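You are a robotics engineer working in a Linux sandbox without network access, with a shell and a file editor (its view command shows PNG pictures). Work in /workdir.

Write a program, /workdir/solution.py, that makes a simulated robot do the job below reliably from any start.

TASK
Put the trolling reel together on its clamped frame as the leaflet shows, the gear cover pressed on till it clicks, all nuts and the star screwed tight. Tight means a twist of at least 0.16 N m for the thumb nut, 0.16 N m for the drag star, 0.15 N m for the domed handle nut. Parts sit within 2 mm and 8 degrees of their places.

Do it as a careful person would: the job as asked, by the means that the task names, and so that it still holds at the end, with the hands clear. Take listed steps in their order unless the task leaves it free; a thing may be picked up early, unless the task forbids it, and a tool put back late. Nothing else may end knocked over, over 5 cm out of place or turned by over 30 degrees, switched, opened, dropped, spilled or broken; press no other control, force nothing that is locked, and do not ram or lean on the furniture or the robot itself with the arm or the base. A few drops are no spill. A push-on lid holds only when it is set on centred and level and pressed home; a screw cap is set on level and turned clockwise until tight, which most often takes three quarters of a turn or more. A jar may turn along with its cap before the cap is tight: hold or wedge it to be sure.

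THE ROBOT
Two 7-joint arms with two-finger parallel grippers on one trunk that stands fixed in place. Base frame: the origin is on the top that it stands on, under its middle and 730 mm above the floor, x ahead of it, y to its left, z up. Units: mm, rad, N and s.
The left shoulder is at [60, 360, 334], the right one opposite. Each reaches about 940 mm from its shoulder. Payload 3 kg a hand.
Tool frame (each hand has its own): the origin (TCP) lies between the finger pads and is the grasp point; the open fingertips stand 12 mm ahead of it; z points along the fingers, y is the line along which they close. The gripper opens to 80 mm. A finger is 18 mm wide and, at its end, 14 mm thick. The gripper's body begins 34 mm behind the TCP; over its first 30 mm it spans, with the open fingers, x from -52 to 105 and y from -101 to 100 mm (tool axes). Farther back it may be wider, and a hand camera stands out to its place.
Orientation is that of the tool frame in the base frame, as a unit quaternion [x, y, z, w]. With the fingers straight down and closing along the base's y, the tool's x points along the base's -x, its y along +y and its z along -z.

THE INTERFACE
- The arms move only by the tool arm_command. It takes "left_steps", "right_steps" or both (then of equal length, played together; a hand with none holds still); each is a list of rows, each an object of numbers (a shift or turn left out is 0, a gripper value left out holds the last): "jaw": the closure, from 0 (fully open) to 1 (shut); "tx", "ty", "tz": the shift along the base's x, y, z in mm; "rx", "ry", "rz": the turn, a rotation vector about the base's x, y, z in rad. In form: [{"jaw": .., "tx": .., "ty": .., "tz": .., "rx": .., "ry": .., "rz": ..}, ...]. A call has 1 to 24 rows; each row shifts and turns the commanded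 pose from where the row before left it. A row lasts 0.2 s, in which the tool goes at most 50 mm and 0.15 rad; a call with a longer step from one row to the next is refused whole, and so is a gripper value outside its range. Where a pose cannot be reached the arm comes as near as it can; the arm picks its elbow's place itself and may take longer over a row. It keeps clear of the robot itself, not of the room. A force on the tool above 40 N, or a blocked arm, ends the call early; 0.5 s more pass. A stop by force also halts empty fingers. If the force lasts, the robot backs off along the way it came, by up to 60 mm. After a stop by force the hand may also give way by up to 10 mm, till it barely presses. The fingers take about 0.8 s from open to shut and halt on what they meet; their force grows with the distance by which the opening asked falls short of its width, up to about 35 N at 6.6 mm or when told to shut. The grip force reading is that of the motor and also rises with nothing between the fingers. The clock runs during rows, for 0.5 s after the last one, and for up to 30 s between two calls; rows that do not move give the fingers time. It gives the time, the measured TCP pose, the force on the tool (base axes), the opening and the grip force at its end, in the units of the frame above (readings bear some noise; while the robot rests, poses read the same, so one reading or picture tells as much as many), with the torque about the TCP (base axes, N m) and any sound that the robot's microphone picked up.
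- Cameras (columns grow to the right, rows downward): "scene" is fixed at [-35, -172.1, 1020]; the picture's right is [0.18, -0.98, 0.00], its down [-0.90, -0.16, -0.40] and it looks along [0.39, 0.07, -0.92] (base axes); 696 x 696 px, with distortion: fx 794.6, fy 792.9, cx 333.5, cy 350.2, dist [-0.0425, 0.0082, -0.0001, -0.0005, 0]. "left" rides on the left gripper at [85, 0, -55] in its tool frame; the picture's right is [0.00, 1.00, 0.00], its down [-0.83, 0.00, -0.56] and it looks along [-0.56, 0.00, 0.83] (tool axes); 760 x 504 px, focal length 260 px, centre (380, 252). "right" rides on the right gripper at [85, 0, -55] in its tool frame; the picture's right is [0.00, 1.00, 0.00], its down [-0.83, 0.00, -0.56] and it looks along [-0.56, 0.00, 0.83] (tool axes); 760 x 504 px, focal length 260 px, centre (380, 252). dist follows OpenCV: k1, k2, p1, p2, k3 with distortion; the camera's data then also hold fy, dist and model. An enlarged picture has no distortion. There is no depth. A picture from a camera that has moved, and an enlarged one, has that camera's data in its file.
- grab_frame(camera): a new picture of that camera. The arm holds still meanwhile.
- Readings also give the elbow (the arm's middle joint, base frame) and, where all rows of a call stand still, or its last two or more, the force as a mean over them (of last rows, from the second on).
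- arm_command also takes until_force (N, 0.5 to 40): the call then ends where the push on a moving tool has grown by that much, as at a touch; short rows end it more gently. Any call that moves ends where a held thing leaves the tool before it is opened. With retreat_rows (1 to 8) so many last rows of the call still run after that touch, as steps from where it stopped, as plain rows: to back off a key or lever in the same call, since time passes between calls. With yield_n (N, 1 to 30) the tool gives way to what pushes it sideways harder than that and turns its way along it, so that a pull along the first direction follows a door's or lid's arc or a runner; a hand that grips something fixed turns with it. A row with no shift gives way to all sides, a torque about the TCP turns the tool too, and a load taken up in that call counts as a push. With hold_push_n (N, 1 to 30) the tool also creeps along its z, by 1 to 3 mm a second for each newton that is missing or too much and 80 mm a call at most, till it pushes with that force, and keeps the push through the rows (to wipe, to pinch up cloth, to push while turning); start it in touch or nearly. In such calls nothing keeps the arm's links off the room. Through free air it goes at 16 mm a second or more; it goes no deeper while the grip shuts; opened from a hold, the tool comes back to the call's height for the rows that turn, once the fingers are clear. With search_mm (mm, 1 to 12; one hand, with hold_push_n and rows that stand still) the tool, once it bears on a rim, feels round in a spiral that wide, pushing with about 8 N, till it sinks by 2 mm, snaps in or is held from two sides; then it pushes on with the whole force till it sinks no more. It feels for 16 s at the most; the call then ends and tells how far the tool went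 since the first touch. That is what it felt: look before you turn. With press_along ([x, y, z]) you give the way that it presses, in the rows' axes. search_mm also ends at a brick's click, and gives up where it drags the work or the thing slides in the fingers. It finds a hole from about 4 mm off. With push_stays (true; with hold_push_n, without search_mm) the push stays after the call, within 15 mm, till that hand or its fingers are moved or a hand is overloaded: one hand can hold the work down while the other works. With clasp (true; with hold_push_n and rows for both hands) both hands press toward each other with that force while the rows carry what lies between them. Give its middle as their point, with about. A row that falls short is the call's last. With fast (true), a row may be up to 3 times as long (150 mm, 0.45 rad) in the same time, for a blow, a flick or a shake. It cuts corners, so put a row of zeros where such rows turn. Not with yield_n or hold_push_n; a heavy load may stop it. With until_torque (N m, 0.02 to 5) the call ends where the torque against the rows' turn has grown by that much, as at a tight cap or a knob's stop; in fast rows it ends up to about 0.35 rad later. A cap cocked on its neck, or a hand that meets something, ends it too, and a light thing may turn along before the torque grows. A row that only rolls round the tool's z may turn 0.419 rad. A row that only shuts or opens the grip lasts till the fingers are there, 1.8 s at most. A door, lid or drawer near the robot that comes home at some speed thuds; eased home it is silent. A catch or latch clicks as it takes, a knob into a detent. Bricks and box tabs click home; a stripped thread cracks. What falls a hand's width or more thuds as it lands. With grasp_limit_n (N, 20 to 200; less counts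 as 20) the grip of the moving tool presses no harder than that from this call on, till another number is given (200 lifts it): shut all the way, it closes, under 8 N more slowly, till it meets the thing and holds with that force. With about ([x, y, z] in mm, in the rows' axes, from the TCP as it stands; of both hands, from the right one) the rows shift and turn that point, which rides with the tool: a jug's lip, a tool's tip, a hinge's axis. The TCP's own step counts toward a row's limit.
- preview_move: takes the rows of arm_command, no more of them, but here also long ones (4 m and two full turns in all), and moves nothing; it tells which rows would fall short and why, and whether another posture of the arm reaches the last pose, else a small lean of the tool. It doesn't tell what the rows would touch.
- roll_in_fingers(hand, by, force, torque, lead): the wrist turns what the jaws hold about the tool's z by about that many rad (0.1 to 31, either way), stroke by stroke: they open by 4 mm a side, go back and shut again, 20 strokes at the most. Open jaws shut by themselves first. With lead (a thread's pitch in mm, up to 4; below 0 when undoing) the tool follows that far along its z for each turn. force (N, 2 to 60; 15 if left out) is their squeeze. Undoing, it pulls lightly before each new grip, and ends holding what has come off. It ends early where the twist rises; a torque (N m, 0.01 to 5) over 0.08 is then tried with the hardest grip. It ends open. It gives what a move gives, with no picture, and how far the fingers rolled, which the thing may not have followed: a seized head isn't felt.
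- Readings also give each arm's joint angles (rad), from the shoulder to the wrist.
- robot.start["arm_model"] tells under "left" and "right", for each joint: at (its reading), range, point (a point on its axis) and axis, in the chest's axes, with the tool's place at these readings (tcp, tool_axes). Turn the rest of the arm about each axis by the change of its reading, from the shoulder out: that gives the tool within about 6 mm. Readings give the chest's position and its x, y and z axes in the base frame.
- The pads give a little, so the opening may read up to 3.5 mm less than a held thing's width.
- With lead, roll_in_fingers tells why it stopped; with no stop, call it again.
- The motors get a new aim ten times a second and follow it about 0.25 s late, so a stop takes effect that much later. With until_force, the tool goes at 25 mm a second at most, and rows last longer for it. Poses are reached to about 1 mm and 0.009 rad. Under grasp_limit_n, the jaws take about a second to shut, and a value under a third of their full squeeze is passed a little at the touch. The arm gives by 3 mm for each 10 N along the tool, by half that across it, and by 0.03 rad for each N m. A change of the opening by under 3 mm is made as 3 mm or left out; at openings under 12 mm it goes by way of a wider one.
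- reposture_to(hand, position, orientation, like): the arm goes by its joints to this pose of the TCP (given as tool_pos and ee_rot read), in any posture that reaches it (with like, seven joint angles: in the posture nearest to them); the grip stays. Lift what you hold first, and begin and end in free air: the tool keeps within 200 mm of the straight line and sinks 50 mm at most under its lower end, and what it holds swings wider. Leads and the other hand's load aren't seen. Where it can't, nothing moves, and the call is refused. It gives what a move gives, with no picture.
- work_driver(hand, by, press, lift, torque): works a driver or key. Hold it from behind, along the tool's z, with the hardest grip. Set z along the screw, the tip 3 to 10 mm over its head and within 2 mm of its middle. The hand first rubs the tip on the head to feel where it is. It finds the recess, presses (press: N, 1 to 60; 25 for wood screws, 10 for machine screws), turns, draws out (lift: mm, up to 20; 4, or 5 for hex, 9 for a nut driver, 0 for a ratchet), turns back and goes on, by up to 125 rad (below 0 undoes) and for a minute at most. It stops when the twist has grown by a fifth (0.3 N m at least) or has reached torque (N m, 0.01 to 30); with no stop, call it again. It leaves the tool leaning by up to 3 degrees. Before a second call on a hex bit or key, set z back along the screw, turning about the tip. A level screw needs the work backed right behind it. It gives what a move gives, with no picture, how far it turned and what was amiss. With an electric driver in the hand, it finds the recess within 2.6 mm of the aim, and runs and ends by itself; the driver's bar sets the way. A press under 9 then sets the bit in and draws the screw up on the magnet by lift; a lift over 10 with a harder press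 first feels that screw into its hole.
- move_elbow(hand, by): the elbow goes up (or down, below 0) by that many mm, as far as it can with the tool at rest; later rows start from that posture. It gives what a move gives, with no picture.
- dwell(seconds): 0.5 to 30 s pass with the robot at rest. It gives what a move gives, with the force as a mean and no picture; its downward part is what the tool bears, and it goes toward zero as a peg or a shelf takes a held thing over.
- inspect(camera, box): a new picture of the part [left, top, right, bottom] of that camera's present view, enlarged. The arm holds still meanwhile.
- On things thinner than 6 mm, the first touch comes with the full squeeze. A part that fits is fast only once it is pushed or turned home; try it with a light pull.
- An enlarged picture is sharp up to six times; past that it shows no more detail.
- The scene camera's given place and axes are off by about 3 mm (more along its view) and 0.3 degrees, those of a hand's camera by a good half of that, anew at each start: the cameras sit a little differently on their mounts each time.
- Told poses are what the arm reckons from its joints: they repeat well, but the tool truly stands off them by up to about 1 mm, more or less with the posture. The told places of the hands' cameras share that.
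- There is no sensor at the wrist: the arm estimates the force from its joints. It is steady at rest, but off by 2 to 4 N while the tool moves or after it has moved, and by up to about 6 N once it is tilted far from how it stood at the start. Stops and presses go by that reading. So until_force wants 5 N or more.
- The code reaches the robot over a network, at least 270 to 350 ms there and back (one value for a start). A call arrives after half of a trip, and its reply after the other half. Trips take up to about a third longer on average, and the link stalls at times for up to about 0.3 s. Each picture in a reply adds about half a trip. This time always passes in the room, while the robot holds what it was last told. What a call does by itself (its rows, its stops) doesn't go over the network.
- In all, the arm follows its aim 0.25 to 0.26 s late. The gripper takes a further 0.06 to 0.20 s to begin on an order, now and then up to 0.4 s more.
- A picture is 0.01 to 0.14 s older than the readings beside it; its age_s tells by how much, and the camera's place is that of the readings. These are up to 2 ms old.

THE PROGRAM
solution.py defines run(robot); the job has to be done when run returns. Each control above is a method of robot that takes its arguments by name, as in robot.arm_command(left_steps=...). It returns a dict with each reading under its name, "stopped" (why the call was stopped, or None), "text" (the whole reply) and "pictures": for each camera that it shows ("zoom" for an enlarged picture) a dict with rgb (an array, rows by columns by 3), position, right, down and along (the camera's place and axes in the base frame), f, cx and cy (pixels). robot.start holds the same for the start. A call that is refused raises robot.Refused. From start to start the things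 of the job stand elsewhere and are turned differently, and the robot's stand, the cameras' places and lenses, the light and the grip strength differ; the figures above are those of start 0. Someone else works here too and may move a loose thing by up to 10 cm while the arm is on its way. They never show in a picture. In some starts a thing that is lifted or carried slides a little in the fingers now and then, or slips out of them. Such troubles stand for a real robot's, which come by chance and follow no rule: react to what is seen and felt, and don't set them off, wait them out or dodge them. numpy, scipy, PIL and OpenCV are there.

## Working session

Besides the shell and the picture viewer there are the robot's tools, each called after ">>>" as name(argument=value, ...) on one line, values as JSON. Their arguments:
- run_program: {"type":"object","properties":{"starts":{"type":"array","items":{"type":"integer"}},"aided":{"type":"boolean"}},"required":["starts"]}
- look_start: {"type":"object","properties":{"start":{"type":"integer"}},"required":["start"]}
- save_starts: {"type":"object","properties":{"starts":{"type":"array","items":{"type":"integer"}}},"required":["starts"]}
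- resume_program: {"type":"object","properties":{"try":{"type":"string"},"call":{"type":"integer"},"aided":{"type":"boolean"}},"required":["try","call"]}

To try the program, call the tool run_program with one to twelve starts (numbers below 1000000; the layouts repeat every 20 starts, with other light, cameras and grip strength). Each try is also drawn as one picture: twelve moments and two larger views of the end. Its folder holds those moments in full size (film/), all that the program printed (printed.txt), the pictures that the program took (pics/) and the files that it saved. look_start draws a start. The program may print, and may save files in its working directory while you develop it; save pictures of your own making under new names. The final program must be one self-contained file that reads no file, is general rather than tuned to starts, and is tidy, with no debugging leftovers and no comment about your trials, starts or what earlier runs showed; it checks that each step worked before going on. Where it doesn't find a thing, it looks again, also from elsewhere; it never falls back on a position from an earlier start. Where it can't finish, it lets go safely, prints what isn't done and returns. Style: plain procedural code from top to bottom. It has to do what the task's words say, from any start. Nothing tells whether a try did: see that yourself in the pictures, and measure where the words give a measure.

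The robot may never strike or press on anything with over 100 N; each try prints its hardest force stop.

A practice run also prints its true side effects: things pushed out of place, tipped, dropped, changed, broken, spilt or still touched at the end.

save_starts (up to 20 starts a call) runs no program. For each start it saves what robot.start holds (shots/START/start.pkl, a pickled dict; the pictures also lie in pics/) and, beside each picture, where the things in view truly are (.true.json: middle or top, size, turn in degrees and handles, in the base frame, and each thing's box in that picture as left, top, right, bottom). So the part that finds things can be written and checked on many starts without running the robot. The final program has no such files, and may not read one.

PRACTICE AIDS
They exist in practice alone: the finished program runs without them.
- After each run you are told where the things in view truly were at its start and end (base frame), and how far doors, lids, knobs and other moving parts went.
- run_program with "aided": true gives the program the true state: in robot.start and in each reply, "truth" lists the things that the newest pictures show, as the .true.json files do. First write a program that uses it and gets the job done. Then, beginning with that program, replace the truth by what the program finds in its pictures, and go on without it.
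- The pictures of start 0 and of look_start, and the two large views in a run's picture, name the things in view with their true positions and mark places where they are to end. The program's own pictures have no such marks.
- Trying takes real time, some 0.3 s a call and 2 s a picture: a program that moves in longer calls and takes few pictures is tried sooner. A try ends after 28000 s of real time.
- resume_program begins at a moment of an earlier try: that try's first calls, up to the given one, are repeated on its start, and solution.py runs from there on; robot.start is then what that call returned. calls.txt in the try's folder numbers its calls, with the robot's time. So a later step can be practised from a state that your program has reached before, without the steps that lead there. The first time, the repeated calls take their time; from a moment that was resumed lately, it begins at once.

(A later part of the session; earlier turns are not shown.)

```bash
cd /workdir; cat dev/src/e_plan.py dev/src/f_look.py
```

```text
# ---------------------------------------------------------------------------------------------------- planning

YAWS = np.arange(0, 360, 15)
ENDS, SIDES = np.array([90, 270]), np.array([0, 180])  # turns of the tool that close it along a part's x, or along its y
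# Ways to hold each part: turns of the tool, the place between the pads, the fingertips' height over the part's bottom.
# A part is put on the reel in the first of its ways; the others serve to get it out of a tight place.
GRIPS = {"foot": [(np.r_[ENDS, SIDES], (0, 0), 40)], "pillar": [(YAWS, (0, 0), 39)], "spool": [(YAWS, (0, 0), 68)],
         "head plate": [(YAWS, SHAFT, 35)], "thumb nut": [(YAWS, (0, 0), 2.5)], "main gear": [(YAWS, (0, 0), 1.5)],
         "pinion": [(YAWS, (0, 0), 2.5)], "black washer": [(YAWS, (0, 0), -2)], "steel washer": [(YAWS, (0, 0), -2)],
         "sleeve": [(YAWS, (0, 0), 3)], "star": [(YAWS[::4], (0, 0), 1.5)], "domed nut": [(YAWS, (0, 0), 2.5)],
         "cover": [(np.r_[SIDES, SIDES + 12, SIDES - 12], (0, 0), 15),
                   (np.r_[SIDES + 24, SIDES - 24], (0, 0), 11), (np.r_[ENDS, ENDS + 15, ENDS - 15], (-8.3, 0), 11)],
         "handle": [(ENDS, (0, 0), 0.5), *[(YAWS, (0, y), 10) for y in (-48, 48)]]}
PITCHES = (0, 10, -10, 20, -20, 30, -30, 38, -38, 45, -45, 48, 52, -52, 58)
SIDE_PITCHES = (75, -75, 90, -90, 105, -105, -125, -132, 160, -160, 180)  # for parts that lie or are upside down
ROUND = ("pillar", "spool", "thumb nut", "main gear", "pinion", "black washer", "steel washer", "sleeve", "star", "domed nut")
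TWIST, SIXTH = 0.17, 60 * DEG  # the torque in N m that counts as tight, and the turn from one arm of the star to the next
LEAST_PITCH, MOST_LEAN = -18, 24  # at a lower pitch the camera meets the table; a part set down with more lean may fall over


def leaflet_steps():
    """The leaflet's steps, in order.

    Each has its part's seat, the depth by which the part is let down on to it and how far it may be left to slide by
    itself. A threaded part also has its thread's lead and the height that it is then screwed down by.
    """
    steps = [("foot", RODS[0], 30, 75, 0), *[("pillar", rod, 30, 75, 10) for rod in RODS[1:]], ("spool", (0, 0), 21, 76, 0),
             ("head plate", (0, 0), 86, 27, 0), *[("thumb nut", rod, 99, 6, 0, 0.8, 5) for rod in RODS],
             ("main gear", SHAFT, 96, 60, 24), ("pinion", (0, 0), 94, 19, 14), ("black washer", SHAFT, 106, 50, 18),
             ("steel washer", SHAFT, 109, 47, 15), ("sleeve", SHAFT, 112, 44, 9), ("cover", SHAFT, 95.5, 61, 4),
             ("star", SHAFT, 134, 22, 0, 1.0, 6), ("handle", SHAFT, 142.5, 14, 0), ("domed nut", SHAFT, 152, 4, 0, 1.0, 6)]
    return [SimpleNamespace(kind=kind, seat=job.frame @ shift(*place, height), depth=depth, drop=drop, thread=thread, part=None)
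            for kind, place, height, depth, drop, *thread in steps]


def grip_pose(place, tips, yaw, pitch):
    """The tool's pose on a part. From above, the fingers' lowest corner is at the height of the tips."""
    if abs(pitch) > 60 * DEG:
        return shift(*place, tips + 7) @ downward(yaw, pitch) @ shift(z=-8)
    depth = 12 - 7 * np.cos(pitch) ** 4  # where the part's axis crosses the middle of the pads
    return (shift(*place, tips + (12 - depth) * np.cos(pitch) + 9 * abs(np.sin(pitch))) @ downward(yaw, pitch)
            @ shift(z=-depth))


def pinched(kind, grip):
    """The part's width between the pads, or 0 if they miss it or if the hand would touch it elsewhere."""
    points = placed(inverse(grip), SHAPES[kind].skin)
    near = (np.abs(points - [0, 0, 1.75]) < [9, 42, 9.75]).all(1)
    if near.sum() < 8 or abs(points[near, 1].max() + points[near, 1].min()) > 3:
        return 0
    width = np.ptp(points[near, 1])
    boxes = np.vstack([finger_boxes(width + 2), np.add(HAND_BOXES, [[-3], [3]])])
    return 0 if ((points[:, None] > boxes[:, 0]) & (points[:, None] < boxes[:, 1])).all(2).any() else width


def grips_on(part):
    """The grips that suit the part as it lies, each with the tool's pose over it.

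    The standing foot may also be taken askew; it then turns as the fingers shut.
    """
    shape, top, ways = SHAPES[part.kind], body(part)[:, 2].max(), []
    ground = np.where(job.heights < middle_of(part)[2], job.heights, job.ground)
    ends = [part.pose] + [part.pose @ turned_about(shape.middle * [0, 0, 1], (np.pi, 0, 0))] * (part.kind in REVERSIBLE)
    standing = max(end[2, 2] for end in ends) > 0.7
    skews = (0, 15, -15, 28, -28, 38, -38) if standing and part.kind == "foot" else [0]
    for end, skew, (number, (yaws, place, height)) in product(ends, skews, enumerate(GRIPS[part.kind])):
        end = end @ turn(z=skew * DEG)
        for yaw, pitch in product(ENDS if skew else yaws, PITCHES + (() if standing else SIDE_PITCHES)):
            grip = grip_pose(place, height, yaw * DEG, pitch * DEG)
            if (end @ grip)[2, 2] > -0.45 or abs((end @ grip)[2, 1]) > 0.3 or not (width := pinched(part.kind, grip)):
                continue
            tips = grid([-9, 0, 9], np.outer([-1, 1], width / 2 + np.array([0, 7, 14, 20])).ravel(), [12])
            rise = max(0.0, 0.7 - headroom(ground, (end @ grip)[None], tips)[0])
            pose = shift(z=rise) @ end @ grip
            if rise == 0 or abs(pinched(part.kind, inverse(end) @ pose) - width) < 2:
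                over = shift(z=max(24, top + 12 - placed(pose, tips)[:, 2].min())) @ pose
                ways.append(SimpleNamespace(end=end, grip=inverse(end) @ pose, over=over, width=width, yaw=yaw, pitch=pitch,
                                            span=2 * round(width / 2 + abs(skew) / 4), rise=rise, final=number == 0 and abs(pitch) <= 52,
                                            cost=10 * np.arccos(min(-pose[2, 2], 1)) + 10 * abs(pose[2, 1]) + rise / 3 + abs(skew) / 3))
    return ways


def picks(ways):
    """Those of the grips that the working hand can get to, each with its opening and cost; the cheapest first."""
    found = []
    for span, play_room in product({way.span for way in ways}, (14, 7)):
        alike, opening = [way for way in ways if way.span == span], min(span + play_room, 80)
        poses = np.array([np.linspace(way.end @ way.grip, way.over, 3) for way in alike])
        joints, grade = graded(poses, (min(way.width for way in alike), opening))
        costs = effort(poses[:, 2], joints[:, 2]) + 10 / grade.min(1).clip(1, 8) + (14 - play_room) / 5
        found += [SimpleNamespace(**{**vars(way), "hand": job.hand, "opening": opening, "cost": way.cost + cost})
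                  for way, cost, margins, angles in zip(alike, costs, grade, joints) if margins.min() and np.ptp(angles[:, 6]) < 1]
    return sorted(found, key=lambda way: way.cost)


def puts(seats, depth, drop, grip, width):
    """The ways to let a part down on to one of the seats, the cheapest first. Each tells how far short to let go."""
    shorts = np.unique(np.linspace(0, drop, 4))
    poses = np.array([[shift(z=rise) @ seat @ grip for rise in (*shorts, (drop + depth) / 2, depth + 10)] for seat in seats])
    joints, grade = graded(poses, (width, width + 7))
    ways = []
    for seat, angles, margins, cost in zip(seats, joints, grade, effort(poses[:, -1], joints[:, -1])):
        ways += [SimpleNamespace(seat=seat, short=short, cost=cost + 10 / min(margins[number:].min(), 8) + short / 5)
                 for number, short in enumerate(shorts) if margins[number:].min() and np.ptp(angles[number:, 6]) < 1]
    return sorted(ways, key=lambda way: way.cost)


def reel_puts(step, grip, width):
    turns = YAWS if step.kind in ROUND else SIDES if step.kind == "handle" else [0]
    return puts([step.seat @ turn(z=yaw * DEG) for yaw in turns], step.depth, step.drop, grip, width)


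def by_hands(function, *given):
    """The ways that the function finds for either hand, the cheapest first. A change of hands costs extra."""
    working, ways = job.hand, []
    for job.hand in HANDS:
        ways += [SimpleNamespace(**{**vars(way), "hand": job.hand, "cost": way.cost + 0.5 * (job.hand != working)})
                 for way in function(*given)]
    job.hand = working
    return sorted(ways, key=lambda way: way.cost)


def direct_picks(grips, step):
    """The picks from which the working hand can go on to put the part on the reel, with the cost of both."""
    found, put_costs = [], {}
    for way in picks([way for way in grips if way.final]):
        if found and way.cost > min(other.cost for other in found) - 1:
            break
        key = (way.pitch, 0 if step.kind in ROUND else way.yaw)
        if key not in put_costs:
            put_costs[key] = [put.cost for put in reel_puts(step, way.grip, way.width)[:1]]
        found += [SimpleNamespace(**{**vars(way), "cost": way.cost + cost + abs(way.pitch) / 20, "spot": None}) for cost in put_costs[key]]
    return found


def free_spots(kind, near):
    """Level places with room for a part of this kind, apart from each other and from hard places; open ones near the point first."""
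    size = int(SHAPES[kind].radius + 8) // 2 * 2 + 1
    level = cv2.dilate(job.maps[2], np.ones((size, size))) == cv2.erode(job.ground, np.ones((size, size)))
    rooms = [np.minimum(MAP_CELL * cv2.distanceTransform(np.uint8(job.maps[2] < top), cv2.DIST_L2, 3), 130) for top in (12, 32)]
    spots = placed(job.frame, grid(np.arange(-200, 171, 10), np.arange(-330, 291, 10), [0]))
    spots[:, 2] = job.ground[cells(spots)]
    reach = norm(spots[:, :2] - shoulder(job.hand)[:2])
    costs = norm(spots - near) / 150 - sum(rooms)[cells(spots)] / 40 + (np.abs(reach - 550) - 200).clip(0) / 20
    found = []
    for spot in spots[np.argsort(costs)]:
        if (level[cells(spot)] and spot[2] < 10 and all(norm(spot - other) > 70 for other in found)
                and all(norm(spot - other) > 170 for other in job.hard_places)):
            found.append(spot)
    return found


def tipping(pitch, rest):
    """How far to turn a part about the closing line to set it down upright (0), on its side (90) or upside down (180).

    The part is held at the pitch. In a steep grip it is set down leaning, and rights itself. None if that is too much.
    """
    tip = min((rest, -rest), key=lambda tip: abs(wrapped(pitch + tip - 20, 360)))
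    held = wrapped(pitch + tip, 360)
    return tip + np.clip(LEAST_PITCH - held, 0, MOST_LEAN) if -52 <= held <= 58 else None


def aside_puts(kind, spot, grip, width, tip):
    """The ways to set a part down on a spot, turned by the tip about the closing line. Tall parts are stood straight."""
    shape = SHAPES[kind]
    pose = turn(*(0 if kind in TALL and abs(tip) < 45 else tip * DEG) * grip[:3, 1]) @ shift(*-shape.middle)
    pose[2, 3] -= placed(pose, shape.skin)[:, 2].min()
    return puts([shift(*spot) @ turn(z=yaw * DEG) @ pose for yaw in YAWS], 25, 0, grip, width)


def at_rest(kind, pose):
    """The pose that a part takes when it is let go in this one."""
    shape, axis = SHAPES[kind], pose[:3, 2]
    righted = unit(axis * ([0, 0, 1] if abs(axis[2]) > 0.7 else [1, 1, 0]))
    level = turned_about(placed(pose, shape.middle), unit(np.cross(axis, righted)) * np.arccos(min(axis @ righted, 1))) @ pose
    return shift(z=placed(pose, shape.skin)[:, 2].min() - placed(level, shape.skin)[:, 2].min()) @ level


def aside_picks(grips, part, step, rest):
    """The best pick to set the part down in that rest, at a spot from which it can go on to the reel or to a better rest."""
    ways = picks([way for way in grips if tipping(way.pitch, rest) is not None])
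    ways = sorted({(way.pitch, way.final): way for way in reversed(ways)}.values(), key=lambda way: way.cost)
    found = []
    for number, spot in enumerate(free_spots(part.kind, part.pose[:3, 3])[:8]):
        options = [(way, aside_puts(part.kind, spot, way.grip, way.width, tipping(way.pitch, rest))) for way in ways[:3]]
        for way, put in [(way, put) for way, some in options for put in some[:1 if part.kind in ROUND and not rest else 12:3]][:5]:
            later = grips_on(SimpleNamespace(kind=part.kind, pose=at_rest(part.kind, put.seat)))
            onward = (by_hands(picks, [grip for grip in later if tipping(grip.pitch, rest - 90) is not None]) if rest
                      else by_hands(direct_picks, later, step))
            found += [SimpleNamespace(**{**vars(way), "cost": way.cost + put.cost + then.cost, "spot": put.seat}) for then in onward[:1]]
            if onward and onward[0].cost < 10 + 3 * number:
                return found
    return found


def plan_for(part, step, aside):
    """The best way to take the part: for the reel if that can be done, or else to set it down elsewhere, as upright as may be."""
    update_maps(without=part)
    ways = []
    for offset in (0, 5, -5) if part.kind in ROUND and part.kind != "star" else [0]:  # finer turns of the tool, where needed
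        grips = [] if ways else grips_on(SimpleNamespace(kind=part.kind, pose=part.pose @ turn(z=offset * DEG)))
        if grips:
            ways = [] if aside else by_hands(direct_picks, grips, step)
            for rest in (0, 90, 180)[:1 + round(np.arccos(np.clip(max(way.end[2, 2] for way in grips), -1, 1)) / (90 * DEG))]:
                ways = ways or by_hands(aside_picks, grips, part, step, rest)
    update_maps()
    return ways[0] if ways else None


def shut_in(part):
    """Whether the part will be much harder to take than now, once the reel has grown up to its step."""
    before = job.steps[:max(number for number, step in enumerate(job.steps) if step.kind == part.kind)]
    grips, parts, reel, costs = grips_on(part), job.parts, job.reel, []
    later = [other for other in parts if other.kind == part.kind or all(step.kind != other.kind for step in before)]
    for job.parts, job.reel in ((later, [SimpleNamespace(kind=step.kind, pose=step.seat) for step in before]), (parts, reel)):
        update_maps(without=part)
        costs.append(min([way.cost for way in by_hands(picks, grips)], default=99))
    return costs[0] > costs[1] + 4


def screw_grip(step, height, yaw, pitch):
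    """The tool's pose for screwing the step's part, which stands at this height. On the head plate it keeps a little higher."""
    _, place, tips = GRIPS[step.kind][0]
    tips = max(height + tips, step.seat[2, 3] + 3.5 if step.kind == "thumb nut" else 0)
    return shift(*step.seat[:2, 3]) @ grip_pose(place, tips, yaw, pitch)


def strokes(step, opening):
    """The clear strokes for screwing the step's part: pitch, first yaw and sweep. The cheapest come first."""
    pose, spacing = step.part.pose, 60 if step.kind == "star" else 5  # the fingers go between the star's arms
    yaws, found = yaw_of(pose) + np.arange(0, 360, 5) * DEG, []
    for pitch in np.array([0, 10, -10, 15, -15, 20, -20, 25, -25, 30, -30]) * DEG:
        poses = np.array([[screw_grip(step, step.seat[2, 3] + rise, yaw, pitch) for rise in (-step.thread[1], 0, 20)] for yaw in yaws])
        joints, grade = graded(poses, opening)
        costs = effort(poses[:, 2], joints[:, 2]) / 2 + 20 * abs(pitch)
        for margin, first in product((4, 2), range(0, len(yaws), spacing // 5)):
            clear = (grade.min(1) >= margin) & (np.abs(joints[:, 0, 6] - np.roll(joints[:, 0, 6], 1)) < 1)
            sweep = 5 * (np.argmin(np.r_[clear[first - np.arange(61)], False]) - 1) // spacing * spacing
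            if sweep >= 15:
                found.append(SimpleNamespace(pitch=pitch, yaw=yaws[first], sweep=sweep * DEG, cost=costs[first] + 400 / sweep + 24 / margin))
    return sorted(found, key=lambda stroke: stroke.cost)


# ---------------------------------------------------------------------------------------------------- looking

ON_TABLE = (1e-3, 1e-5, 1e-5)  # the spread of height and lean for what stands flat on the table
SMALL = ("thumb nut", "pinion", "sleeve", "domed nut")  # these may be mistaken for each other from afar


def picture(point, radius):
    """An enlarged picture of the point's surroundings from the working hand."""
    lens = job.robot.start["pictures"][job.hand]
    size, local = np.array(lens["rgb"].shape[1::-1]), placed(inverse(tool() @ CAMERA), point)
    half = np.clip(lens["f"] * radius * norm(local) / local[2] ** 2 / size[1], 1 / 12, 1 / 2) * size
    middle = (lens["f"] * local[:2] / local[2] + [lens["cx"], lens["cy"]]).clip(half, size - half)
    reply = call("inspect", camera=job.hand, box=np.r_[middle - half, middle + half].astype(int).tolist())
    view = view_of(reply["pictures"]["zoom"], job.hand)
    fingers = [prism(low[2], high[2], oblong(low[0], high[0], low[1], high[1])) for low, high in finger_boxes(reading("grip_width"))]
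    view.blockers = [(solid(*fingers), tool())]
    return view


def look(point, radius, distance, slant=0.0, unlike=()):
    """Takes the hand's camera to a clear place, about that far from the point and at that slant, and takes a picture.

    Unlike lists views whose lines of sight are to be avoided.
    """
    poses, costs = [], []
    for yaw, pitch, ray, farther in product(YAWS[::2], (0, 15, 30, 45, -15), (5, 20, 35), (1, 1.4)):
        pose = downward(yaw * DEG, pitch * DEG)
        way = pose[:3, :3] @ [np.sin(ray * DEG), 0, -np.cos(ray * DEG)]
        poses.append(shift(*(point + farther * distance * way - pose[:3, :3] @ CAMERA[:3, 3])) @ pose)
        cut_off = max(np.arctan(radius / distance / farther) - (ray + 10) * DEG, 0)
        costs.append(abs(np.arccos(way[2].clip(0, 1)) - slant) * 6 + abs(pitch) / 45 + ray / 70 + 4 * (farther - 1) + 6 * cut_off)
    poses = np.array(poses)
    eyes = (poses @ CAMERA)[:, :3, 3]
    costs += 5 * ~in_sight(point, eyes, job.maps[2])
    for view in unlike:
        costs += 15 * (0.55 - norm(unit(eyes - point) - unit(eye_of(view)[:3, 3] - point))).clip(0)
    travel_to_best(poses, costs, 80)
    return picture(point, radius)


def two_looks(point, radius, slant, unlike=()):
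    first = look(point, radius, 110 + 0.75 * radius, slant, unlike)
    return [first, look(point, radius, 110 + 0.75 * radius, 40 * DEG, [first, *unlike])]


def find_frame():
    """Finds the frame roughly by its square base, from high above."""
    job.fixed = robot_map()
    job.unseen = LEAFLET_TOP + 15
    update_maps()
    for hand in HANDS[::-1]:
        job.hand = hand
        park()
    for hand, places in (("right", (-400, -100)), ("left", (400, 100)), ("right", (-550, -250, 50))):
        use(hand)
        views = [look(np.array([340.0, y, 0]), 300, 500 - 40 * (len(job.failures) % 3)) for y in places]
        job.ground = job.heights = np.zeros(MAP_SHAPE, np.float32)
        found = candidates(["stand"], views, np.array([100, min(places) - 250]), np.array([600, max(places) + 250]), count=5)
        poses = [shift(*part.pose[:2, 3]) @ turn(z=wrapped(yaw_of(part.pose), np.pi / 2)) for part in found]
        poses = [fit(SHAPES["stand"], pose, views, [8, 8, *ON_TABLE, 0.1], (10, 5, 2.5)) for pose in poses]
        scores = [agreement(SHAPES["stand"], pose, views, 1.3) for pose in poses]
        if max(scores, default=0) > 0.5:
            return poses[np.argmax(scores)]
    raise Setback("the frame was not found")


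def calibrate():
    """Looks at the frame from all sides, to learn how the working hand's camera sits. Gives the frame's pose and the views."""
    side, foot, views = 1 if job.hand == "right" else -1, shoulder(job.hand) * [1, 1, 0], []
    away = job.frame[:3, 3] - foot
    for height, yaw in ((240, 0), (240, 150), (140, 150), (140, 60), (140, -30)):
        choices = grid(np.arange(-120, 121, 20), (0, 20, -20, 40, -40))
        poses = [shift(*(foot + away + out * unit(away) + [0, 0, height]))
                 @ downward(np.arctan2(away[1], away[0]) + side * (yaw + more) * DEG) for out, more in choices]
        travel_to_best(np.array(poses), np.abs(choices) @ [0.05, 0.1], 80)
        views.append(picture(placed(job.frame, [0, 0, 60]), 75))
    fits = []
    for offset in sorted(grid(*[(0, 3, -3)] * 3), key=norm):
        job.mounts[job.hand] = shift(*offset)
        pose = fit(SHAPES["frame"], job.frame, views, [10, 10, *ON_TABLE, 0.05], (12, 6))
        for reaches in ((6, 4), (4, 3, 1.5), (1.5, 0.8, 0.6)):
            pose = fit(SHAPES["frame"], pose, views, [5, 5, *ON_TABLE, 0.05], reaches, mount=True)
        fits.append((agreement(SHAPES["frame"], pose, views, 0.5), pose, job.mounts[job.hand]))
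        if fits[-1][0] > 0.82:
            break
    score, pose, job.mounts[job.hand] = max(fits, key=lambda tried: tried[0])
    if score < 0.55:
        raise Setback("the frame does not look as it should")
    return pose, views


def set_frame(pose):
    job.frame = pose
    job.ground, job.fixed = fixture_map([]), fixture_map(PEGS)
    update_maps()


def nearest_hand(point):
    return min(HANDS, key=lambda hand: norm(shoulder(hand) - point))


def survey(views=()):
    """Looks over the whole workplace, each time from other places, and lists the loose parts anew."""
    use(nearest_hand(job.frame[:3, 3]))
    job.surveys += 1
    aside = 40 * (job.surveys > 1) * np.array([np.cos(2.4 * job.surveys), np.sin(2.4 * job.surveys), 0])
    views = list(views)
    for row, x in enumerate((-230, -40, 150)):
        views += [look(placed(job.frame, [x, y, 0]) + aside, 170, 330) for y in (-250, 0, 250)[::(-1) ** row]]
    kinds = [kind for kind in GRIPS if sum(part.kind == kind for part in job.reel) < COUNTS.get(kind, 1)]
    job.parts, job.unseen, job.stale = [], 0, False
    update_maps()
    found = candidates(kinds, views, job.frame[:2, 3] - [330, 380], job.frame[:2, 3] + [290, 340], 0, 5, job.dropped)
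    job.parts = chosen([part for part in doubted(found) if part.score > 0.1], job.reel)[len(job.reel):]
    update_maps()


def doubted(found):
    """Marks down the candidates that have turned out wrong before."""
    for part, (kind, place) in product(found, job.mistakes):
        part.score *= 0.5 if part.kind == kind and norm(middle_of(part) - place) < 15 else 1
    return found


def hunt(kind, point):
    """Looks round the point for a part that may lie any way and on top of anything, and lists it. Tells whether it was there."""
    use(nearest_hand(job.frame[:3, 3]) if norm(point - shoulder(job.hand)) > 700 else job.hand)
    update_maps()
    point = np.r_[point[:2], job.heights[cells(point)]]
    views = [look(point, 110, 210)]
    for _ in range(2):
        views.append(look(point, 110, 210, 30 * DEG, views))
    highest = min(widened(job.heights, 60)[cells(point)], 160)
    found = [part for base in range(0, int(highest) + 5, 32) for part in candidates([kind], views, point[:2] - 100, point[:2] + 100, base, 3, [kind])]
    found = [part for part in doubted(found) if part.score > 0.25]
    if found:
        alike = [part for part in job.parts if part.kind == kind] + [max(found, key=lambda part: part.score)]
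        wanted = sum(step.kind == kind and not step.part for step in job.steps)
        job.parts = [part for part in job.parts if part.kind != kind] + sorted(alike, key=lambda part: -part.score)[:wanted]
        update_maps()
    return bool(found)


def examine(part):
    """Looks at a loose part from close by and corrects its pose. Gives the views."""
    views = two_looks(middle_of(part), SHAPES[part.kind].radius + 15, 0)
    update_maps(without=part)
    found = pinned_down(part.kind, views, part, 20)
    rivals = [pinned_down(kind, views, part, 8) for kind in SMALL if part.kind in SMALL and kind != part.kind]
    if not found or found.score < max([0.35] + [rival.score - 0.05 for rival in rivals if rival]):
        job.mistakes.append((part.kind, middle_of(part)))
        job.stale = True
        raise Setback(f"the {part.kind} is not where it was seen")
    part.pose = found.pose
    update_maps()
    return views


def seen_on_reel(step, views, rises):
    """The pose of the step's part that fits the views best, about one of the rises over its seat, and how well it fits."""
    others = [(SHAPES[part.kind], part.pose) for part in job.reel if part is not step.part]
    pose, yaws = step.part.pose, np.arange(0, 60, 12) * DEG if step.kind == "star" else [0]
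    seeds = [pose] + [shift(z=step.seat[2, 3] + rise - pose[2, 3]) @ pose @ turn(z=yaw) for rise, yaw in product(rises, yaws)]
    fits = [refined(step.kind, seed, views, [0.5, 0.5, 1.5, 0.01, 0.01, 0.1], (2, 1, 0.6), others) for seed in seeds]
    return max(fits, key=lambda pair: pair[1] * (1.15 if abs(pair[0][2, 3] - pose[2, 3]) < 1 else 1))
```

```bash
cd /workdir; cat dev/src/c_find.py; cat dev/zdev.py; cat dev/L.sh dev/M.sh dev/O.py
```

```text
# ---------------------------------------------------------------------------------------------------- finding parts

CELL, LEVEL, WAYS = 2.0, 4.0, 6  # the edge volume's cell, the step between its levels and its number of directions
FLOORS = np.array([0, 8, 16, 24])  # heights over the base of a search that a part may rest at


def flattened(view, corner, size, cell, height):
    """The view as it would lie on a level plane, with x down the rows, and where it covers that plane."""
    into = inverse(eye_of(view)) @ shift(*corner, height)
    lens = np.array([[view.f, 0, view.centre[0]], [0, view.f, view.centre[1]], [0, 0, 1]])
    warp = lens @ np.c_[cell * into[:3, 1], cell * into[:3, 0], into[:3, 3]]
    level = int(np.clip(np.log2(cell * view.f / (eye_of(view)[2, 3] - height)), 0, 3))
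    warp[:2] /= 2 ** level
    source, how = view.levels[level], cv2.INTER_LINEAR | cv2.WARP_INVERSE_MAP
    covered = cv2.warpPerspective(np.ones(source.shape[:2], np.uint8), warp, tuple(size[::-1]), flags=how)
    return cv2.warpPerspective(source, warp, tuple(size[::-1]), flags=how, borderMode=cv2.BORDER_REPLICATE), covered


def edge_volume(views, corner, size, base, levels):
    """For each level from the base up, direction and cell: how well the views agree that an edge runs there."""
    layers, border = [], 90
    for view in [view for view in views if eye_of(view)[2, 3] > base + 20]:
        eye, start = eye_of(view)[:3, 3] - [0, 0, base], corner - border
        flat, covered = flattened(view, start, 2 * size + 2 * border, CELL / 2, base)
        flat = cv2.GaussianBlur(BRIGHTNESS[flat], (0, 0), 0.6)
        slopes = [cv2.Sobel(flat, -1, *order) / 4 for order in ((0, 1), (1, 0))]
        xx, xy, yy = [np.einsum("ijk,ijk->ij", slopes[a], slopes[b]) for a, b in ((0, 0), (0, 1), (1, 1))]
        strengths = [np.sqrt(np.abs(xx * np.sin(way) ** 2 - xy * np.sin(2 * way) + yy * np.cos(way) ** 2))
                     for way in np.linspace(0, np.pi, WAYS, endpoint=False, dtype=np.float32)]
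        away = norm(start + CELL * grid(*map(np.arange, size + border)) - eye[:2]).reshape(size + border) / eye[2]
        weight = 255 * cv2.erode(covered, np.ones((5, 5)))[::2, ::2] / (1 + away ** 2) ** 3
        maps = [(strength - strengths[way - WAYS // 2] - cv2.GaussianBlur(strength, (0, 0), 2.5) / 2).clip(0) ** 2
                for way, strength in enumerate(strengths)]
        maps = [cv2.dilate(square / (square + 0.12 ** 2), np.ones((3, 3)))[::2, ::2] * weight for square in maps]
        layers.append((eye, np.array([*maps, weight]).astype(np.uint8)))
    volume = np.zeros((levels, WAYS, *size), np.uint8)
    for level in range(levels):
        total = np.zeros((WAYS + 1, *size), np.float32)
        for eye, maps in layers:
            scale = eye[2] / max(eye[2] - level * LEVEL, 1)
            offset = ((scale - 1) * (corner - eye[:2]) + border) / CELL
            warp = np.array([[scale, 0, offset[1]], [0, scale, offset[0]]])
            for summed, source in zip(total, maps):
                summed += cv2.warpAffine(source, warp, tuple(size[::-1]), flags=cv2.INTER_LINEAR | cv2.WARP_INVERSE_MAP)
        volume[level] = 255 * total[:-1] / (total[-1] + 5)
    return volume


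def rests(kind, dropped):
    """The ways a part may rest on the plane z = 0 with its middle over the origin, in groups of all its turns."""
    shape, leans = SHAPES[kind], [(lean, 0) for lean in LYING.get(kind, ())]
    step = min(20 * DEG, 4 / shape.radius)
    if dropped:
        leans = list(product((25, 55, 90), range(0, PERIODS.get(kind, 1), 90)))
        leans += [] if kind in REVERSIBLE else [(180 - lean, side) for lean, side in [(0, 0), *leans] if lean < 90]
    for lean, side in [(0, 0), *leans]:
        period = (360 if lean % 180 else PERIODS.get(kind, 1)) * DEG
        pose = turn(y=lean * DEG) @ turn(z=side * DEG) @ shift(*-shape.middle)
        pose[2, 3] -= placed(pose, shape.skin)[:, 2].min()
        yield [turn(z=yaw) @ pose for yaw in np.linspace(0, period, int(np.ceil(period / step)), endpoint=False)]


def hunches(kind, dropped, volume, corner, base, floors, count):
    """The poses in which the part's edges, as seen from above, find most support in the volume."""
    shape, size = SHAPES[kind], np.array(volume.shape[2:])
    pad = int(shape.radius / CELL) + 2
    under = cells(corner + CELL * grid(*map(np.arange, size)).reshape(*size, 2))
    supports = np.where(job.ground > 45, 0, job.heights if dropped else job.fixed.clip(0, 19))
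    lowest, highest = -widened(-job.ground, 4)[under] - base, widened(supports, 0.7 * shape.radius)[under] - base
    floors = {floor: fits for floor in floors if (fits := (lowest < floor + 4) & (highest > floor - 4)).any()}
    for poses in rests(kind, dropped):
        edges = seen_edges(shape, placed(inverse(poses[0]), [1, 1, 300]))
        edges = edges[np.abs(unit(edges[:, 1]) @ poses[0][2, :3]) < 0.5]
        edges = edges[np.linspace(0, len(edges) - 1, min(len(edges), 64)).astype(int)]
        poses = [(shift(z=floor) @ pose, fits) for pose in poses for floor, fits in floors.items()]
        best, which = np.zeros(size, np.uint16), np.zeros(size, np.uint16)
        for number, (pose, fits) in enumerate(poses):
            along = edges[:, 1] @ pose[:3, :3].T
            ways = np.rint(np.arctan2(along[:, 1], along[:, 0]) / np.pi * WAYS).astype(int) % WAYS
            total = np.zeros(size + 2 * pad, np.uint16)
            for (x, y, level), way in zip(np.rint(placed(pose, edges[:, 0]) / [CELL, CELL, LEVEL]).astype(int), ways):
                total[pad - x:pad - x + size[0], pad - y:pad - y + size[1]] += volume[min(level, len(volume) - 1), way]
            total = total[pad:-pad, pad:-pad] * fits
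            which[total > best] = number
            best = np.maximum(best, total)
        for _ in range(count):
            spot = np.unravel_index(best.argmax(), best.shape)
            if best[spot]:
                yield shift(*(corner + CELL * np.array(spot)), base) @ poses[which[spot]][0]
            cv2.circle(best, (int(spot[1]), int(spot[0])), 5, 0, -1)


def in_sight(point, eyes, heights):
    """From which of the eyes nothing on the height map hides the point."""
    rays = point + np.linspace(0.2, 1, 40)[:, None, None] * (eyes - point)
    return (rays[..., 2] > heights[cells(rays)] - 6).all(0)


def best_views(views, point, count):
    """The views that show the point largest and most nearly from above."""
    def merit(view):
        local = placed(inverse(eye_of(view)), point)
        upward = unit(eye_of(view)[:3, 3] - point)[2]
        shown = local[2] > 0 and in_picture(view, pixels(view, local), 8) and in_sight(point, eye_of(view)[None, :3, 3], job.heights)[0]
        return shown * upward * view.f / norm(local)

    return [view for view in sorted(views, key=merit)[:-count - 1:-1] if merit(view) > 0]


def agreement(shape, pose, views, slack, others=()):
    """From 0 to 1: how well the shape's edges lie on those of the views, in every direction alike."""
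    matched, total = np.zeros(4), np.full(4, 1e-6)
    for view in views:
        edges = edges_in(view, shape, pose, others)
        if len(edges) > 5:
            found = probe(view, pose, edges, 2 * slack)
            worth = (found.worth * np.exp(-0.5 * (found.misses / slack) ** 2)).max(1)
            runs = edges[:, 1] @ pose[:3, :3].T @ eye_of(view)[:3, :3]
            lengthwise = (pose[:3, 1] @ eye_of(view)[:3, :3])[:2] @ [1, 1j]
            ways = np.rint(np.angle(runs[:, :2] @ [1, 1j] * np.conj(lengthwise)) * 4 / np.pi).astype(int) % 4
            matched += np.bincount(ways, found.lengths * worth, 4)
            total += np.bincount(ways, found.lengths, 4)
    return np.exp(np.average(np.log(matched / total + 0.02), weights=np.sqrt(total)))


def refined(kind, pose, views, spread, reaches, others=(), axes=np.eye(3)):
    """Fits a part, first coarsely and then with its teeth. Gives its pose and how well that matches."""
    shape = SHAPES[kind]
    if kind in TEETH and pose[2, 2] > 0.8:
        count, shape = TEETH[kind]
        pose, reaches = fit(shape, pose, views, spread, reaches[:-1], others, axes), (1.0, 0.7)
        pose = max((pose @ turn(z=step * np.pi / 2 / count) for step in range(4)),
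                   key=lambda tried: agreement(shape, tried, views, 0.4, others))
    pose = fit(shape, pose, views, spread, reaches, others, axes)
    return pose, agreement(shape, pose, views, 0.5, others)


def likeness(kind, pose, views):
    """From 0 to 1: how far the part has its colour, for which glare may stand, and its dark spots."""
    upright, spots, alike = pose[2, 2] > 0.8, DARK_SPOTS.get(kind, []), []
    for view in views:
        points = placed(inverse(eye_of(view)) @ pose, [*spots, *SHAPES[kind].skin[::3]])
        seen = colours(view, pixels(view, points)[None])[0].astype(float)
        red, green, blue = np.median(seen, axis=0)
        coldest, warmest, darkest, brightest = TINTS[kind]
        warmth, brightness = (red - blue) / (red + blue + 10), max(red, green, blue)
        tinted = (coldest < warmth < warmest or brightness > 235) and darkest <= brightness < brightest
        spotted = not spots or seen[:len(spots)].max() < 90
        alike.append((0.5 + 0.5 * tinted) * (0.6 + 0.4 * spotted if upright or kind == "handle" else 0.85))
    return np.mean(alike)


def footing(kind, pose):
    """From 0 to 1: how well the part in this pose rests on something without reaching into it."""
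    points = placed(pose, SHAPES[kind].skin)
    sunk = np.percentile((job.ground[cells(points)] - points[:, 2]).clip(0), 95)
    gaps = points[:, 2] - job.heights[cells(points)]
    return (0.7 + 0.3 / (1 + (max(gaps.min(), 0) / 4) ** 4)) / (1 + (sunk / 4) ** 2) * (1 if np.median(gaps) > -1.5 else 0.3)


def candidates(kinds, views, low, high, base=0, count=0, dropped=()):
    """Poses that parts of these kinds may have between two corners of the table, each with its score, the best first.

    With a count, that many are tried for each rest; without, two for each rest and floor. Dropped kinds may lie any way.
    """
    size, found = np.ceil((high - low) / CELL).astype(int), []
    tallest = max(2 * SHAPES[kind].radius for kind in kinds)
    volume = edge_volume(views, low, size, base, int(min(tallest + max(FLOORS), 104) / LEVEL) + 1)
    for kind in kinds:
        searches = [(FLOORS, COUNTS.get(kind, 1) - 1 + count)] if count else [([floor], 2) for floor in FLOORS]
        lean = 0.15 if kind in dropped else 0.07
        for pose in [pose for search in searches for pose in hunches(kind, kind in dropped, volume, low, base, *search)]:
            near = best_views(views, placed(pose, SHAPES[kind].middle), 4)
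            if near:
                pose, score = refined(kind, pose, near, [3, 3, 1.5, lean, lean, 0.1], (4, 2, 1.2))
                score *= likeness(kind, pose, near) * footing(kind, pose)
                found.append(SimpleNamespace(kind=kind, pose=pose, score=score, dropped=kind in dropped))
    return sorted(found, key=lambda part: -part.score)


def body(part):
    return placed(part.pose, SHAPES[part.kind].skin)


def middle_of(part):
    return placed(part.pose, SHAPES[part.kind].middle)


def overlap(first, second):
    """Whether two parts would take up the same room."""
    ground = [{tuple(cell) for cell in np.rint(body(part)[:, :2] / 3)} for part in (first, second)]
    return len(ground[0] & ground[1]) > 0.25 * min(map(len, ground))


def chosen(found, known=()):
    """The best candidates that fit together with the known parts, no more of a kind than there are."""
    parts = list(known)
    for part in sorted(found, key=lambda part: -part.score * SHAPES[part.kind].radius ** 0.2):
        if sum(other.kind == part.kind for other in parts) < COUNTS.get(part.kind, 1) and not any(overlap(part, other) for other in parts):
            parts.append(part)
    return parts


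def turned_about(point, vector):
    return shift(*point) @ turn(*vector) @ shift(*-np.asarray(point))


def pinned_down(kind, views, part, reach):
    """The part of this kind that fits close views best near where a part was seen, or None."""
    shape, point, fits = SHAPES[kind], middle_of(part), []
    base = max(8 * round(body(part)[:, 2].min() / 8) - 16, 0)
    found = candidates([kind], views, point[:2] - reach - shape.radius, point[:2] + reach + shape.radius, base, 0, [kind] * part.dropped)
    poses = [other.pose for other in found if norm(middle_of(other) - point) < reach + 10]
    for end in (1, 0, -1):  # upright, lying and upside down
        for pose in [pose for pose in poses if int(pose[2, 2] / 0.8) == end][:2]:
            middle = placed(pose, shape.middle)
            if end:
                level = turned_about(middle, np.cross(pose[:3, 2], [0, 0, end])) @ pose
                level = turned_about(middle, np.cross(level[:3, 2], [0, 0, end])) @ level
                seeds = [(level, 0.003)] + [(turned_about(middle, (0.25 * np.cos(way), 0.25 * np.sin(way), 0)) @ level, 0.15)
                                            for way in np.arange(6) * 60 * DEG] + [(pose, 0.15)]
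            else:
                seeds = [(turned_about(middle, (0, 0, way)) @ pose, 0.1) for way in np.arange(8) * 45 * DEG]
            for seed, lean in seeds:
                fitted, score = refined(kind, seed, views, [3, 3, 3, lean, lean, 0.2], (np.clip(shape.radius / 6, 3, 8), 3, 1.5, 0.6))
                score *= likeness(kind, fitted, views) * footing(kind, fitted) * (1 if lean < 0.01 else 0.97 if shape.radius > 30 else 0.88)
                fits.append(SimpleNamespace(kind=kind, pose=fitted, score=score))
    return max(fits, key=lambda part: part.score, default=None)


# ======== dev logging
import time as _t
_log=open('log.txt','w',buffering=1);_T0=_t.time();np.set_printoptions(precision=1,suppress=True,linewidth=200)
def note(*a): print('%.0f'%job.readings.get('clock',0),*a,file=_log)
def _ps(p): return f"{p[:3,3]} y{np.arctan2(-p[0,1],p[1,1])/DEG:.1f} t{np.arccos(min(1,abs(p[2,2])))/DEG:.1f}"
_call=call
_calls=[0];_truth={}
def call(name,**g):
    _calls[0]+=1
    try: r=_call(name,**g)
    except Setback as e: note('  REFUSED',name,g.get('position'),str(e)[:230]);raise
    try:
        for t in r.get('truth') or []: _truth[(t['name'],*np.round(np.array(t['centre'])/60).astype(int))]=t
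    except Exception as e: note('truth?',e,str(r.get('truth'))[:200])
    if name=='preview_move' and 'fall short' in r['text']: note('  PREVIEW',job.hand[0],_ps(job.aim),r['text'][:200].replace('\n',' '))
    if name=='roll_in_fingers': note('   . roll',_ps(tool()),'w',reading('grip_width'),r['stopped'],r.get('fingers rolled'),r.get('strokes'))
    if name in('arm_command','move_elbow'):
        ex=' | '.join(l[:150] for l in r['text'].split('\n') if not l.startswith(('clock','left_','right_','chest','left j','right j','stops so far')))
        opt=' '.join(f'{k[:9]}={v}' for k,v in g.items() if k in('until_force','until_torque','hold_push_n','search_mm'))
        note('   .',job.hand[0],name[:3],opt,_ps(tool()),'F',reading('ft_force'),'Tz%.2f'%reading('torque')[2],'w',reading('grip_width'),'q3 %.2f q7 %.2f'%tuple(reading('joint angles')[[2,6]]),ex.replace('hand out of reach, approached as far as the arm can','OOR').replace('the force on the tool changed by as much as was asked','UF').replace('the commanded pose','~'))
    return r
_n=[0]
def _ov(view,shape,pose,others=(),size=330):
    into=inverse(eye_of(view))@pose
    u=pixels(view,placed(into,shape.skin));c=(u.min(0)+u.max(0))/2;h=np.ptp(u,axis=0).max()/2*1.3+15
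    s=size/2/h;M=np.array([[s,0,size/2-s*c[0]],[0,s,size/2-s*c[1]]])
    im=cv2.warpAffine(view.levels[0][...,::-1],M,(size,size),flags=cv2.INTER_LINEAR)
    im=(255*(im/255.)**.7).astype(np.uint8)
    for p in pixels(view,placed(into,edges_in(view,shape,pose,others)[:,0])): cv2.circle(im,tuple(np.rint((M@[*p,1])*8).astype(int)),8,(0,255,0),-1,cv2.LINE_AA,3)
    return im
_last=[]
_refined=refined
def refined(kind,pose,views,spread,reaches,others=(),axes=np.eye(3)):
    r=_refined(kind,pose,views,spread,reaches,others,axes);_last.append((kind,r[0],r[1],views,others));return r
def _save(tag,kind,pose,views,others=()):
    _n[0]+=1;im=np.hstack([_ov(v,SHAPES[kind],pose,others) for v in views[:3]]);cv2.putText(im,f'{_n[0]} {tag} {kind}',(2,14),0,.5,(255,255,0),1)
    cv2.imwrite(f'o{_n[0]:03d}_{tag}.jpg',im);return f'o{_n[0]}'
def _tr(f): return ' '.join(f"{t['name']}{t['centre']}y{t.get('yaw')}t{t.get('tilt')};" for t in _truth.values() if f(t))
def _wrap(name,after=None):
    f=globals()[name]
    def g(*a,**k):
        if name in('survey','check_seat','hunt'): _truth.clear()
        _last.clear();t=_t.process_time();pre=job.held.grip.copy() if job.held else None
        try: r=f(*a,**k)
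        except Setback as e:
            if _last and name in('examine','take'):
                b=max([l for l in _last if l[0]==_last[0][0]],key=lambda l:l[2]);note('  best',b[0],_ps(b[1]),'%.2f'%b[2],_save('fail',b[0],b[1],b[3],b[4]))
            raise
        if after: note(name,after(r,a,pre),'cpu%.1f'%(_t.process_time()-t))
        _last.clear();return r
    g.__name__=name;globals()[name]=g
def _ex(r,a,pre):
    p=a[0];sc={}
    for l in _last: sc[l[0]]=max(sc.get(l[0],0),round(float(l[2]),2))
    return f"{p.kind}{'*'*p.dropped} {_ps(p.pose)} up{p.pose[2,2]:.1f} {sc} {_save('ex',p.kind,p.pose,r)} "+_tr(lambda t:t.get('tilt',0)>5 and norm(np.array(t['centre'])-middle_of(p))<12)
def _sl(r,a,pre):
    k=job.held.part.kind;d=pre@inverse(job.held.grip);d=inverse(job.held.grip)@inverse(inverse(pre));b=max(_last[1:],key=lambda l:l[2])
    e=difference(inverse(pre),inverse(job.held.grip));eb=difference(tool()@inverse(pre),b[1]);R=tool()[:3,:3].T
    return f"{k} {r} d{e[0]} r{e[1]/DEG} tight{_last[0][2]:.2f} loose{b[2]:.2f} d{R@eb[0]} r{R@eb[1]/DEG} {_save('held',k,tool()@inverse(job.held.grip),_last[0][3])}"
def _seen(r,a,pre):
    b=[l for l in _last if l[1] is r[0]][0];o=[l[2] for l in _last if abs(l[1][2,3]-b[1][2,3])>1.5]
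    return f"{a[0].kind} off{b[1][:3,3]-a[0].seat[:3,3]} {_ps(b[1])} s{b[2]:.2f} next{max(o+[0]):.2f} {_save('seen',b[0],b[1],b[3],b[4])} "+_tr(lambda t:norm(np.array(t['centre'])-placed(b[1],SHAPES[b[0]].middle))<5)
_wrap('examine',_ex);_wrap('has_slid',_sl);_wrap('seen_on_reel',_seen)
_wrap('take',lambda r,a,p:f"{a[0].kind} hover{_last[0][2]:.2f} all{_last[1][2]:.2f} d{_last[1][1][:3,3]-a[0].pose[:3,3]} w{reading('grip_width')}/{a[1].width:.1f}")
_wrap('plan_for',lambda r,a,p:f"{a[0].kind} "+(f"{r.hand} yaw{r.yaw} pitch{r.pitch} open{r.opening} cost{r.cost:.1f} spot{None if r.spot is None else r.spot[:3,3]}" if r else 'NONE'))
_wrap('find_frame',lambda r,a,p:_ps(r)+str([round(float(l[2]),2) for l in _last]))
_wrap('calibrate',lambda r,a,p:f"{job.hand} {_ps(r[0])} mount{job.mounts[job.hand][:3,3]} s{agreement(SHAPES['frame'],r[0],r[1],.5):.2f}")
_wrap('survey',lambda r,a,p:' '.join(f"{q.kind.split()[0]}({middle_of(q)[0]:.0f},{middle_of(q)[1]:.0f}){q.score:.2f}" for q in job.parts)+'\n%.0f   TRUTH '%job.readings['clock']+_tr(lambda t:t.get('tilt',0)>5))
_wrap('screw',lambda r,a,p:f"{a[0].kind} {job.hand} pitch{a[1].pitch/DEG:.0f} sweep{a[1].sweep/DEG:.0f} tight={r}")
_wrap('hunt',lambda r,a,p:f"{a[0]} at{a[1]} {r} "+' '.join(f"{middle_of(q)}up{q.pose[2,2]:.1f} {q.score:.2f}" for q in job.parts if q.kind==a[0])+' TRUTH '+_tr(lambda t:a[0].split()[-1] in t['name']))
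_wrap('do_step',lambda r,a,p:f"DONE {a[0].kind} real{_t.time()-_T0:.0f}")
_att=attempt
def attempt(action,*g):
    def f(*a):
        try: return action(*a)
        except Setback as e: note('SETBACK',action.__name__,'/'.join(x.name for x in __import__('traceback').extract_tb(e.__traceback__) if x.name not in('g','f','checked'))[-70:],':',str(e)[:150]);raise
    return _att(f,*g)
_wrap('check_seat');_wrap('recover',lambda r,a,p:f"lost{job.lost}");_wrap('make_room',lambda r,a,p:a[0].kind);_wrap('set_aside',lambda r,a,p:f"{job.parts[-1].kind} {_ps(job.parts[-1].pose)}")
# stress: drop parts on purpose now and then, and leave out the screwing
_rs=np.random.RandomState(0);_STRESS={}
_take=take
def take(part,way,views):
    _take(part,way,views)
    if _rs.rand()<_STRESS.get('drop',0)/2: play(rows_down(-_rs.uniform(5,50),48));_drop()
def _drop():
    note('DROP ON PURPOSE',job.held.part.kind,tool()[:3,3]);play([jaw_row(reading('grip_width')+12),{}]);play(rows_down(-10,10)+[jaw_row(0)]);raise Setback('dropped on purpose')
_travel=travel
def travel(goal,opening=None):
    if job.held and _STRESS and _rs.rand()<_STRESS.get('drop',0)/2:
        s=tool();load=placed(inverse(job.held.grip),thinned(SHAPES[job.held.part.kind].skin,3));P=route(s,goal,reading('grip_width'),load);k=_rs.randint(1,len(P)+1)
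        checked(play([row for pair in zip([s]+P[:k],P[:k]) for row in rows_between(*pair)]));_drop()
    return _travel(goal,opening)
_tighten=tighten
def tighten(step):
    if _STRESS.get('quick') and step.kind!='star': return
    return _tighten(step)

import pickle as _pk
_KEEP=('hand','frame','parts','reel','failures','mistakes','surveys','stale','mounts','biases','arms','chest','hard_places','lost','dropped')
_steps=[]
_ls=leaflet_steps
def leaflet_steps():
    if not _steps: _steps.extend(_ls())
    return _steps
_persist=persist
_skip=[0]
def persist(action,*g,**k):
    nm='ready' if action is get_ready else 'step' if action is do_step else 'other'
    if _skip[0] and nm=='ready':
        import glob;d=min((_pk.load(open(f,'rb')) for f in glob.glob('/workdir/dev/resume/*.pkl')),key=lambda d:abs(d['readings']['clock']-job.robot.start['clock']))
        note('RESUME',d['n'],d['readings']['clock'],job.robot.start['clock']);vars(job).update(d['job']);_steps.extend(d['steps'][:d['n']]+_ls()[d['n']:]);_skip[0]=d['n'];_calls[0]=d['calls']
        real=job.robot;job.robot=type('P',(),{'start':d['start'],'__getattr__':lambda s,k:getattr(real,k)})()
        job.readings=real.start if 'left_tool_pos' in real.start else d['readings'];job.unseen=0;set_frame(job.frame);return True
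    if nm=='step':
        n=[s is g[0] for s in _steps].index(True)
        if n<_skip[0]: return True
        st={'pictures':{k:{**v,'rgb':np.zeros((*v['rgb'].shape[:2],0))} for k,v in job.robot.start['pictures'].items()}}
        _pk.dump(dict(job={k:getattr(job,k) for k in _KEEP},steps=_steps,n=n,calls=_calls[0],start=st,readings={k:v for k,v in job.readings.items() if k!='pictures'}),open(f'state{n:02d}_{_calls[0]}.pkl','wb'))
        note('== STEP',n,g[0].kind,'call',_calls[0])
    elif action is clear_the_way and _skip[0]>=4: return True
    return _persist(action,*g,**k)
_run=run
def run(robot):
    if robot.start.get('clock',1)>0:
        _skip[0]=1;robot.start.setdefault('arm_model',None);robot.start.setdefault('chest position',[0,0,0])
    _rs.seed(int(np.sum(robot.start['pictures']['left']['rgb'][::9,::9],dtype=np.int64))%99991 if 'left' in robot.start.get('pictures',{}) else 0)
    try: _run(robot)
    finally:
        import resource;note('END real%.0f cpu%.0f mem%d'%(_t.time()-_T0,_t.process_time(),resource.getrusage(0).ru_maxrss//1024))
#!/bin/bash
# L.sh RUN [from] [to] : log without motion lines
awk -v a=${2:-0} -v b=${3:-99999} '$1>=a && $1<=b' /workdir/runs/$1/log.txt | grep -v '^[0-9]*    \.' | cut -c1-${W:-200}
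#!/bin/bash
awk -v a=${2:-0} -v b=${3:-99999} '$1>=a && $1<=b' /workdir/runs/$1/log.txt | sed -e 's/   */ /g' -e 's/\[ /[/g' | cut -c1-${W:-220}
import sys,glob,cv2,numpy as np,re
ims=[]
for a in sys.argv[1:]:
    s,n=a.split('o');d=sorted(glob.glob(f'/workdir/runs/*_start{s}'))[-1];im=cv2.imread(glob.glob(f'{d}/o{int(n):03d}_*.jpg')[0]);cv2.putText(im,s,(2,30),0,.5,(255,255,0),1);ims.append(im)
rows=[[]]
for im in ims:
    if sum(i.shape[1] for i in rows[-1])+im.shape[1]>1320: rows.append([])
    rows[-1].append(im)
cv2.imwrite('/workdir/v/a.png',np.vstack([np.pad(np.hstack(r),((0,0),(0,1320-sum(i.shape[1] for i in r)),(0,0))) for r in rows]))
```

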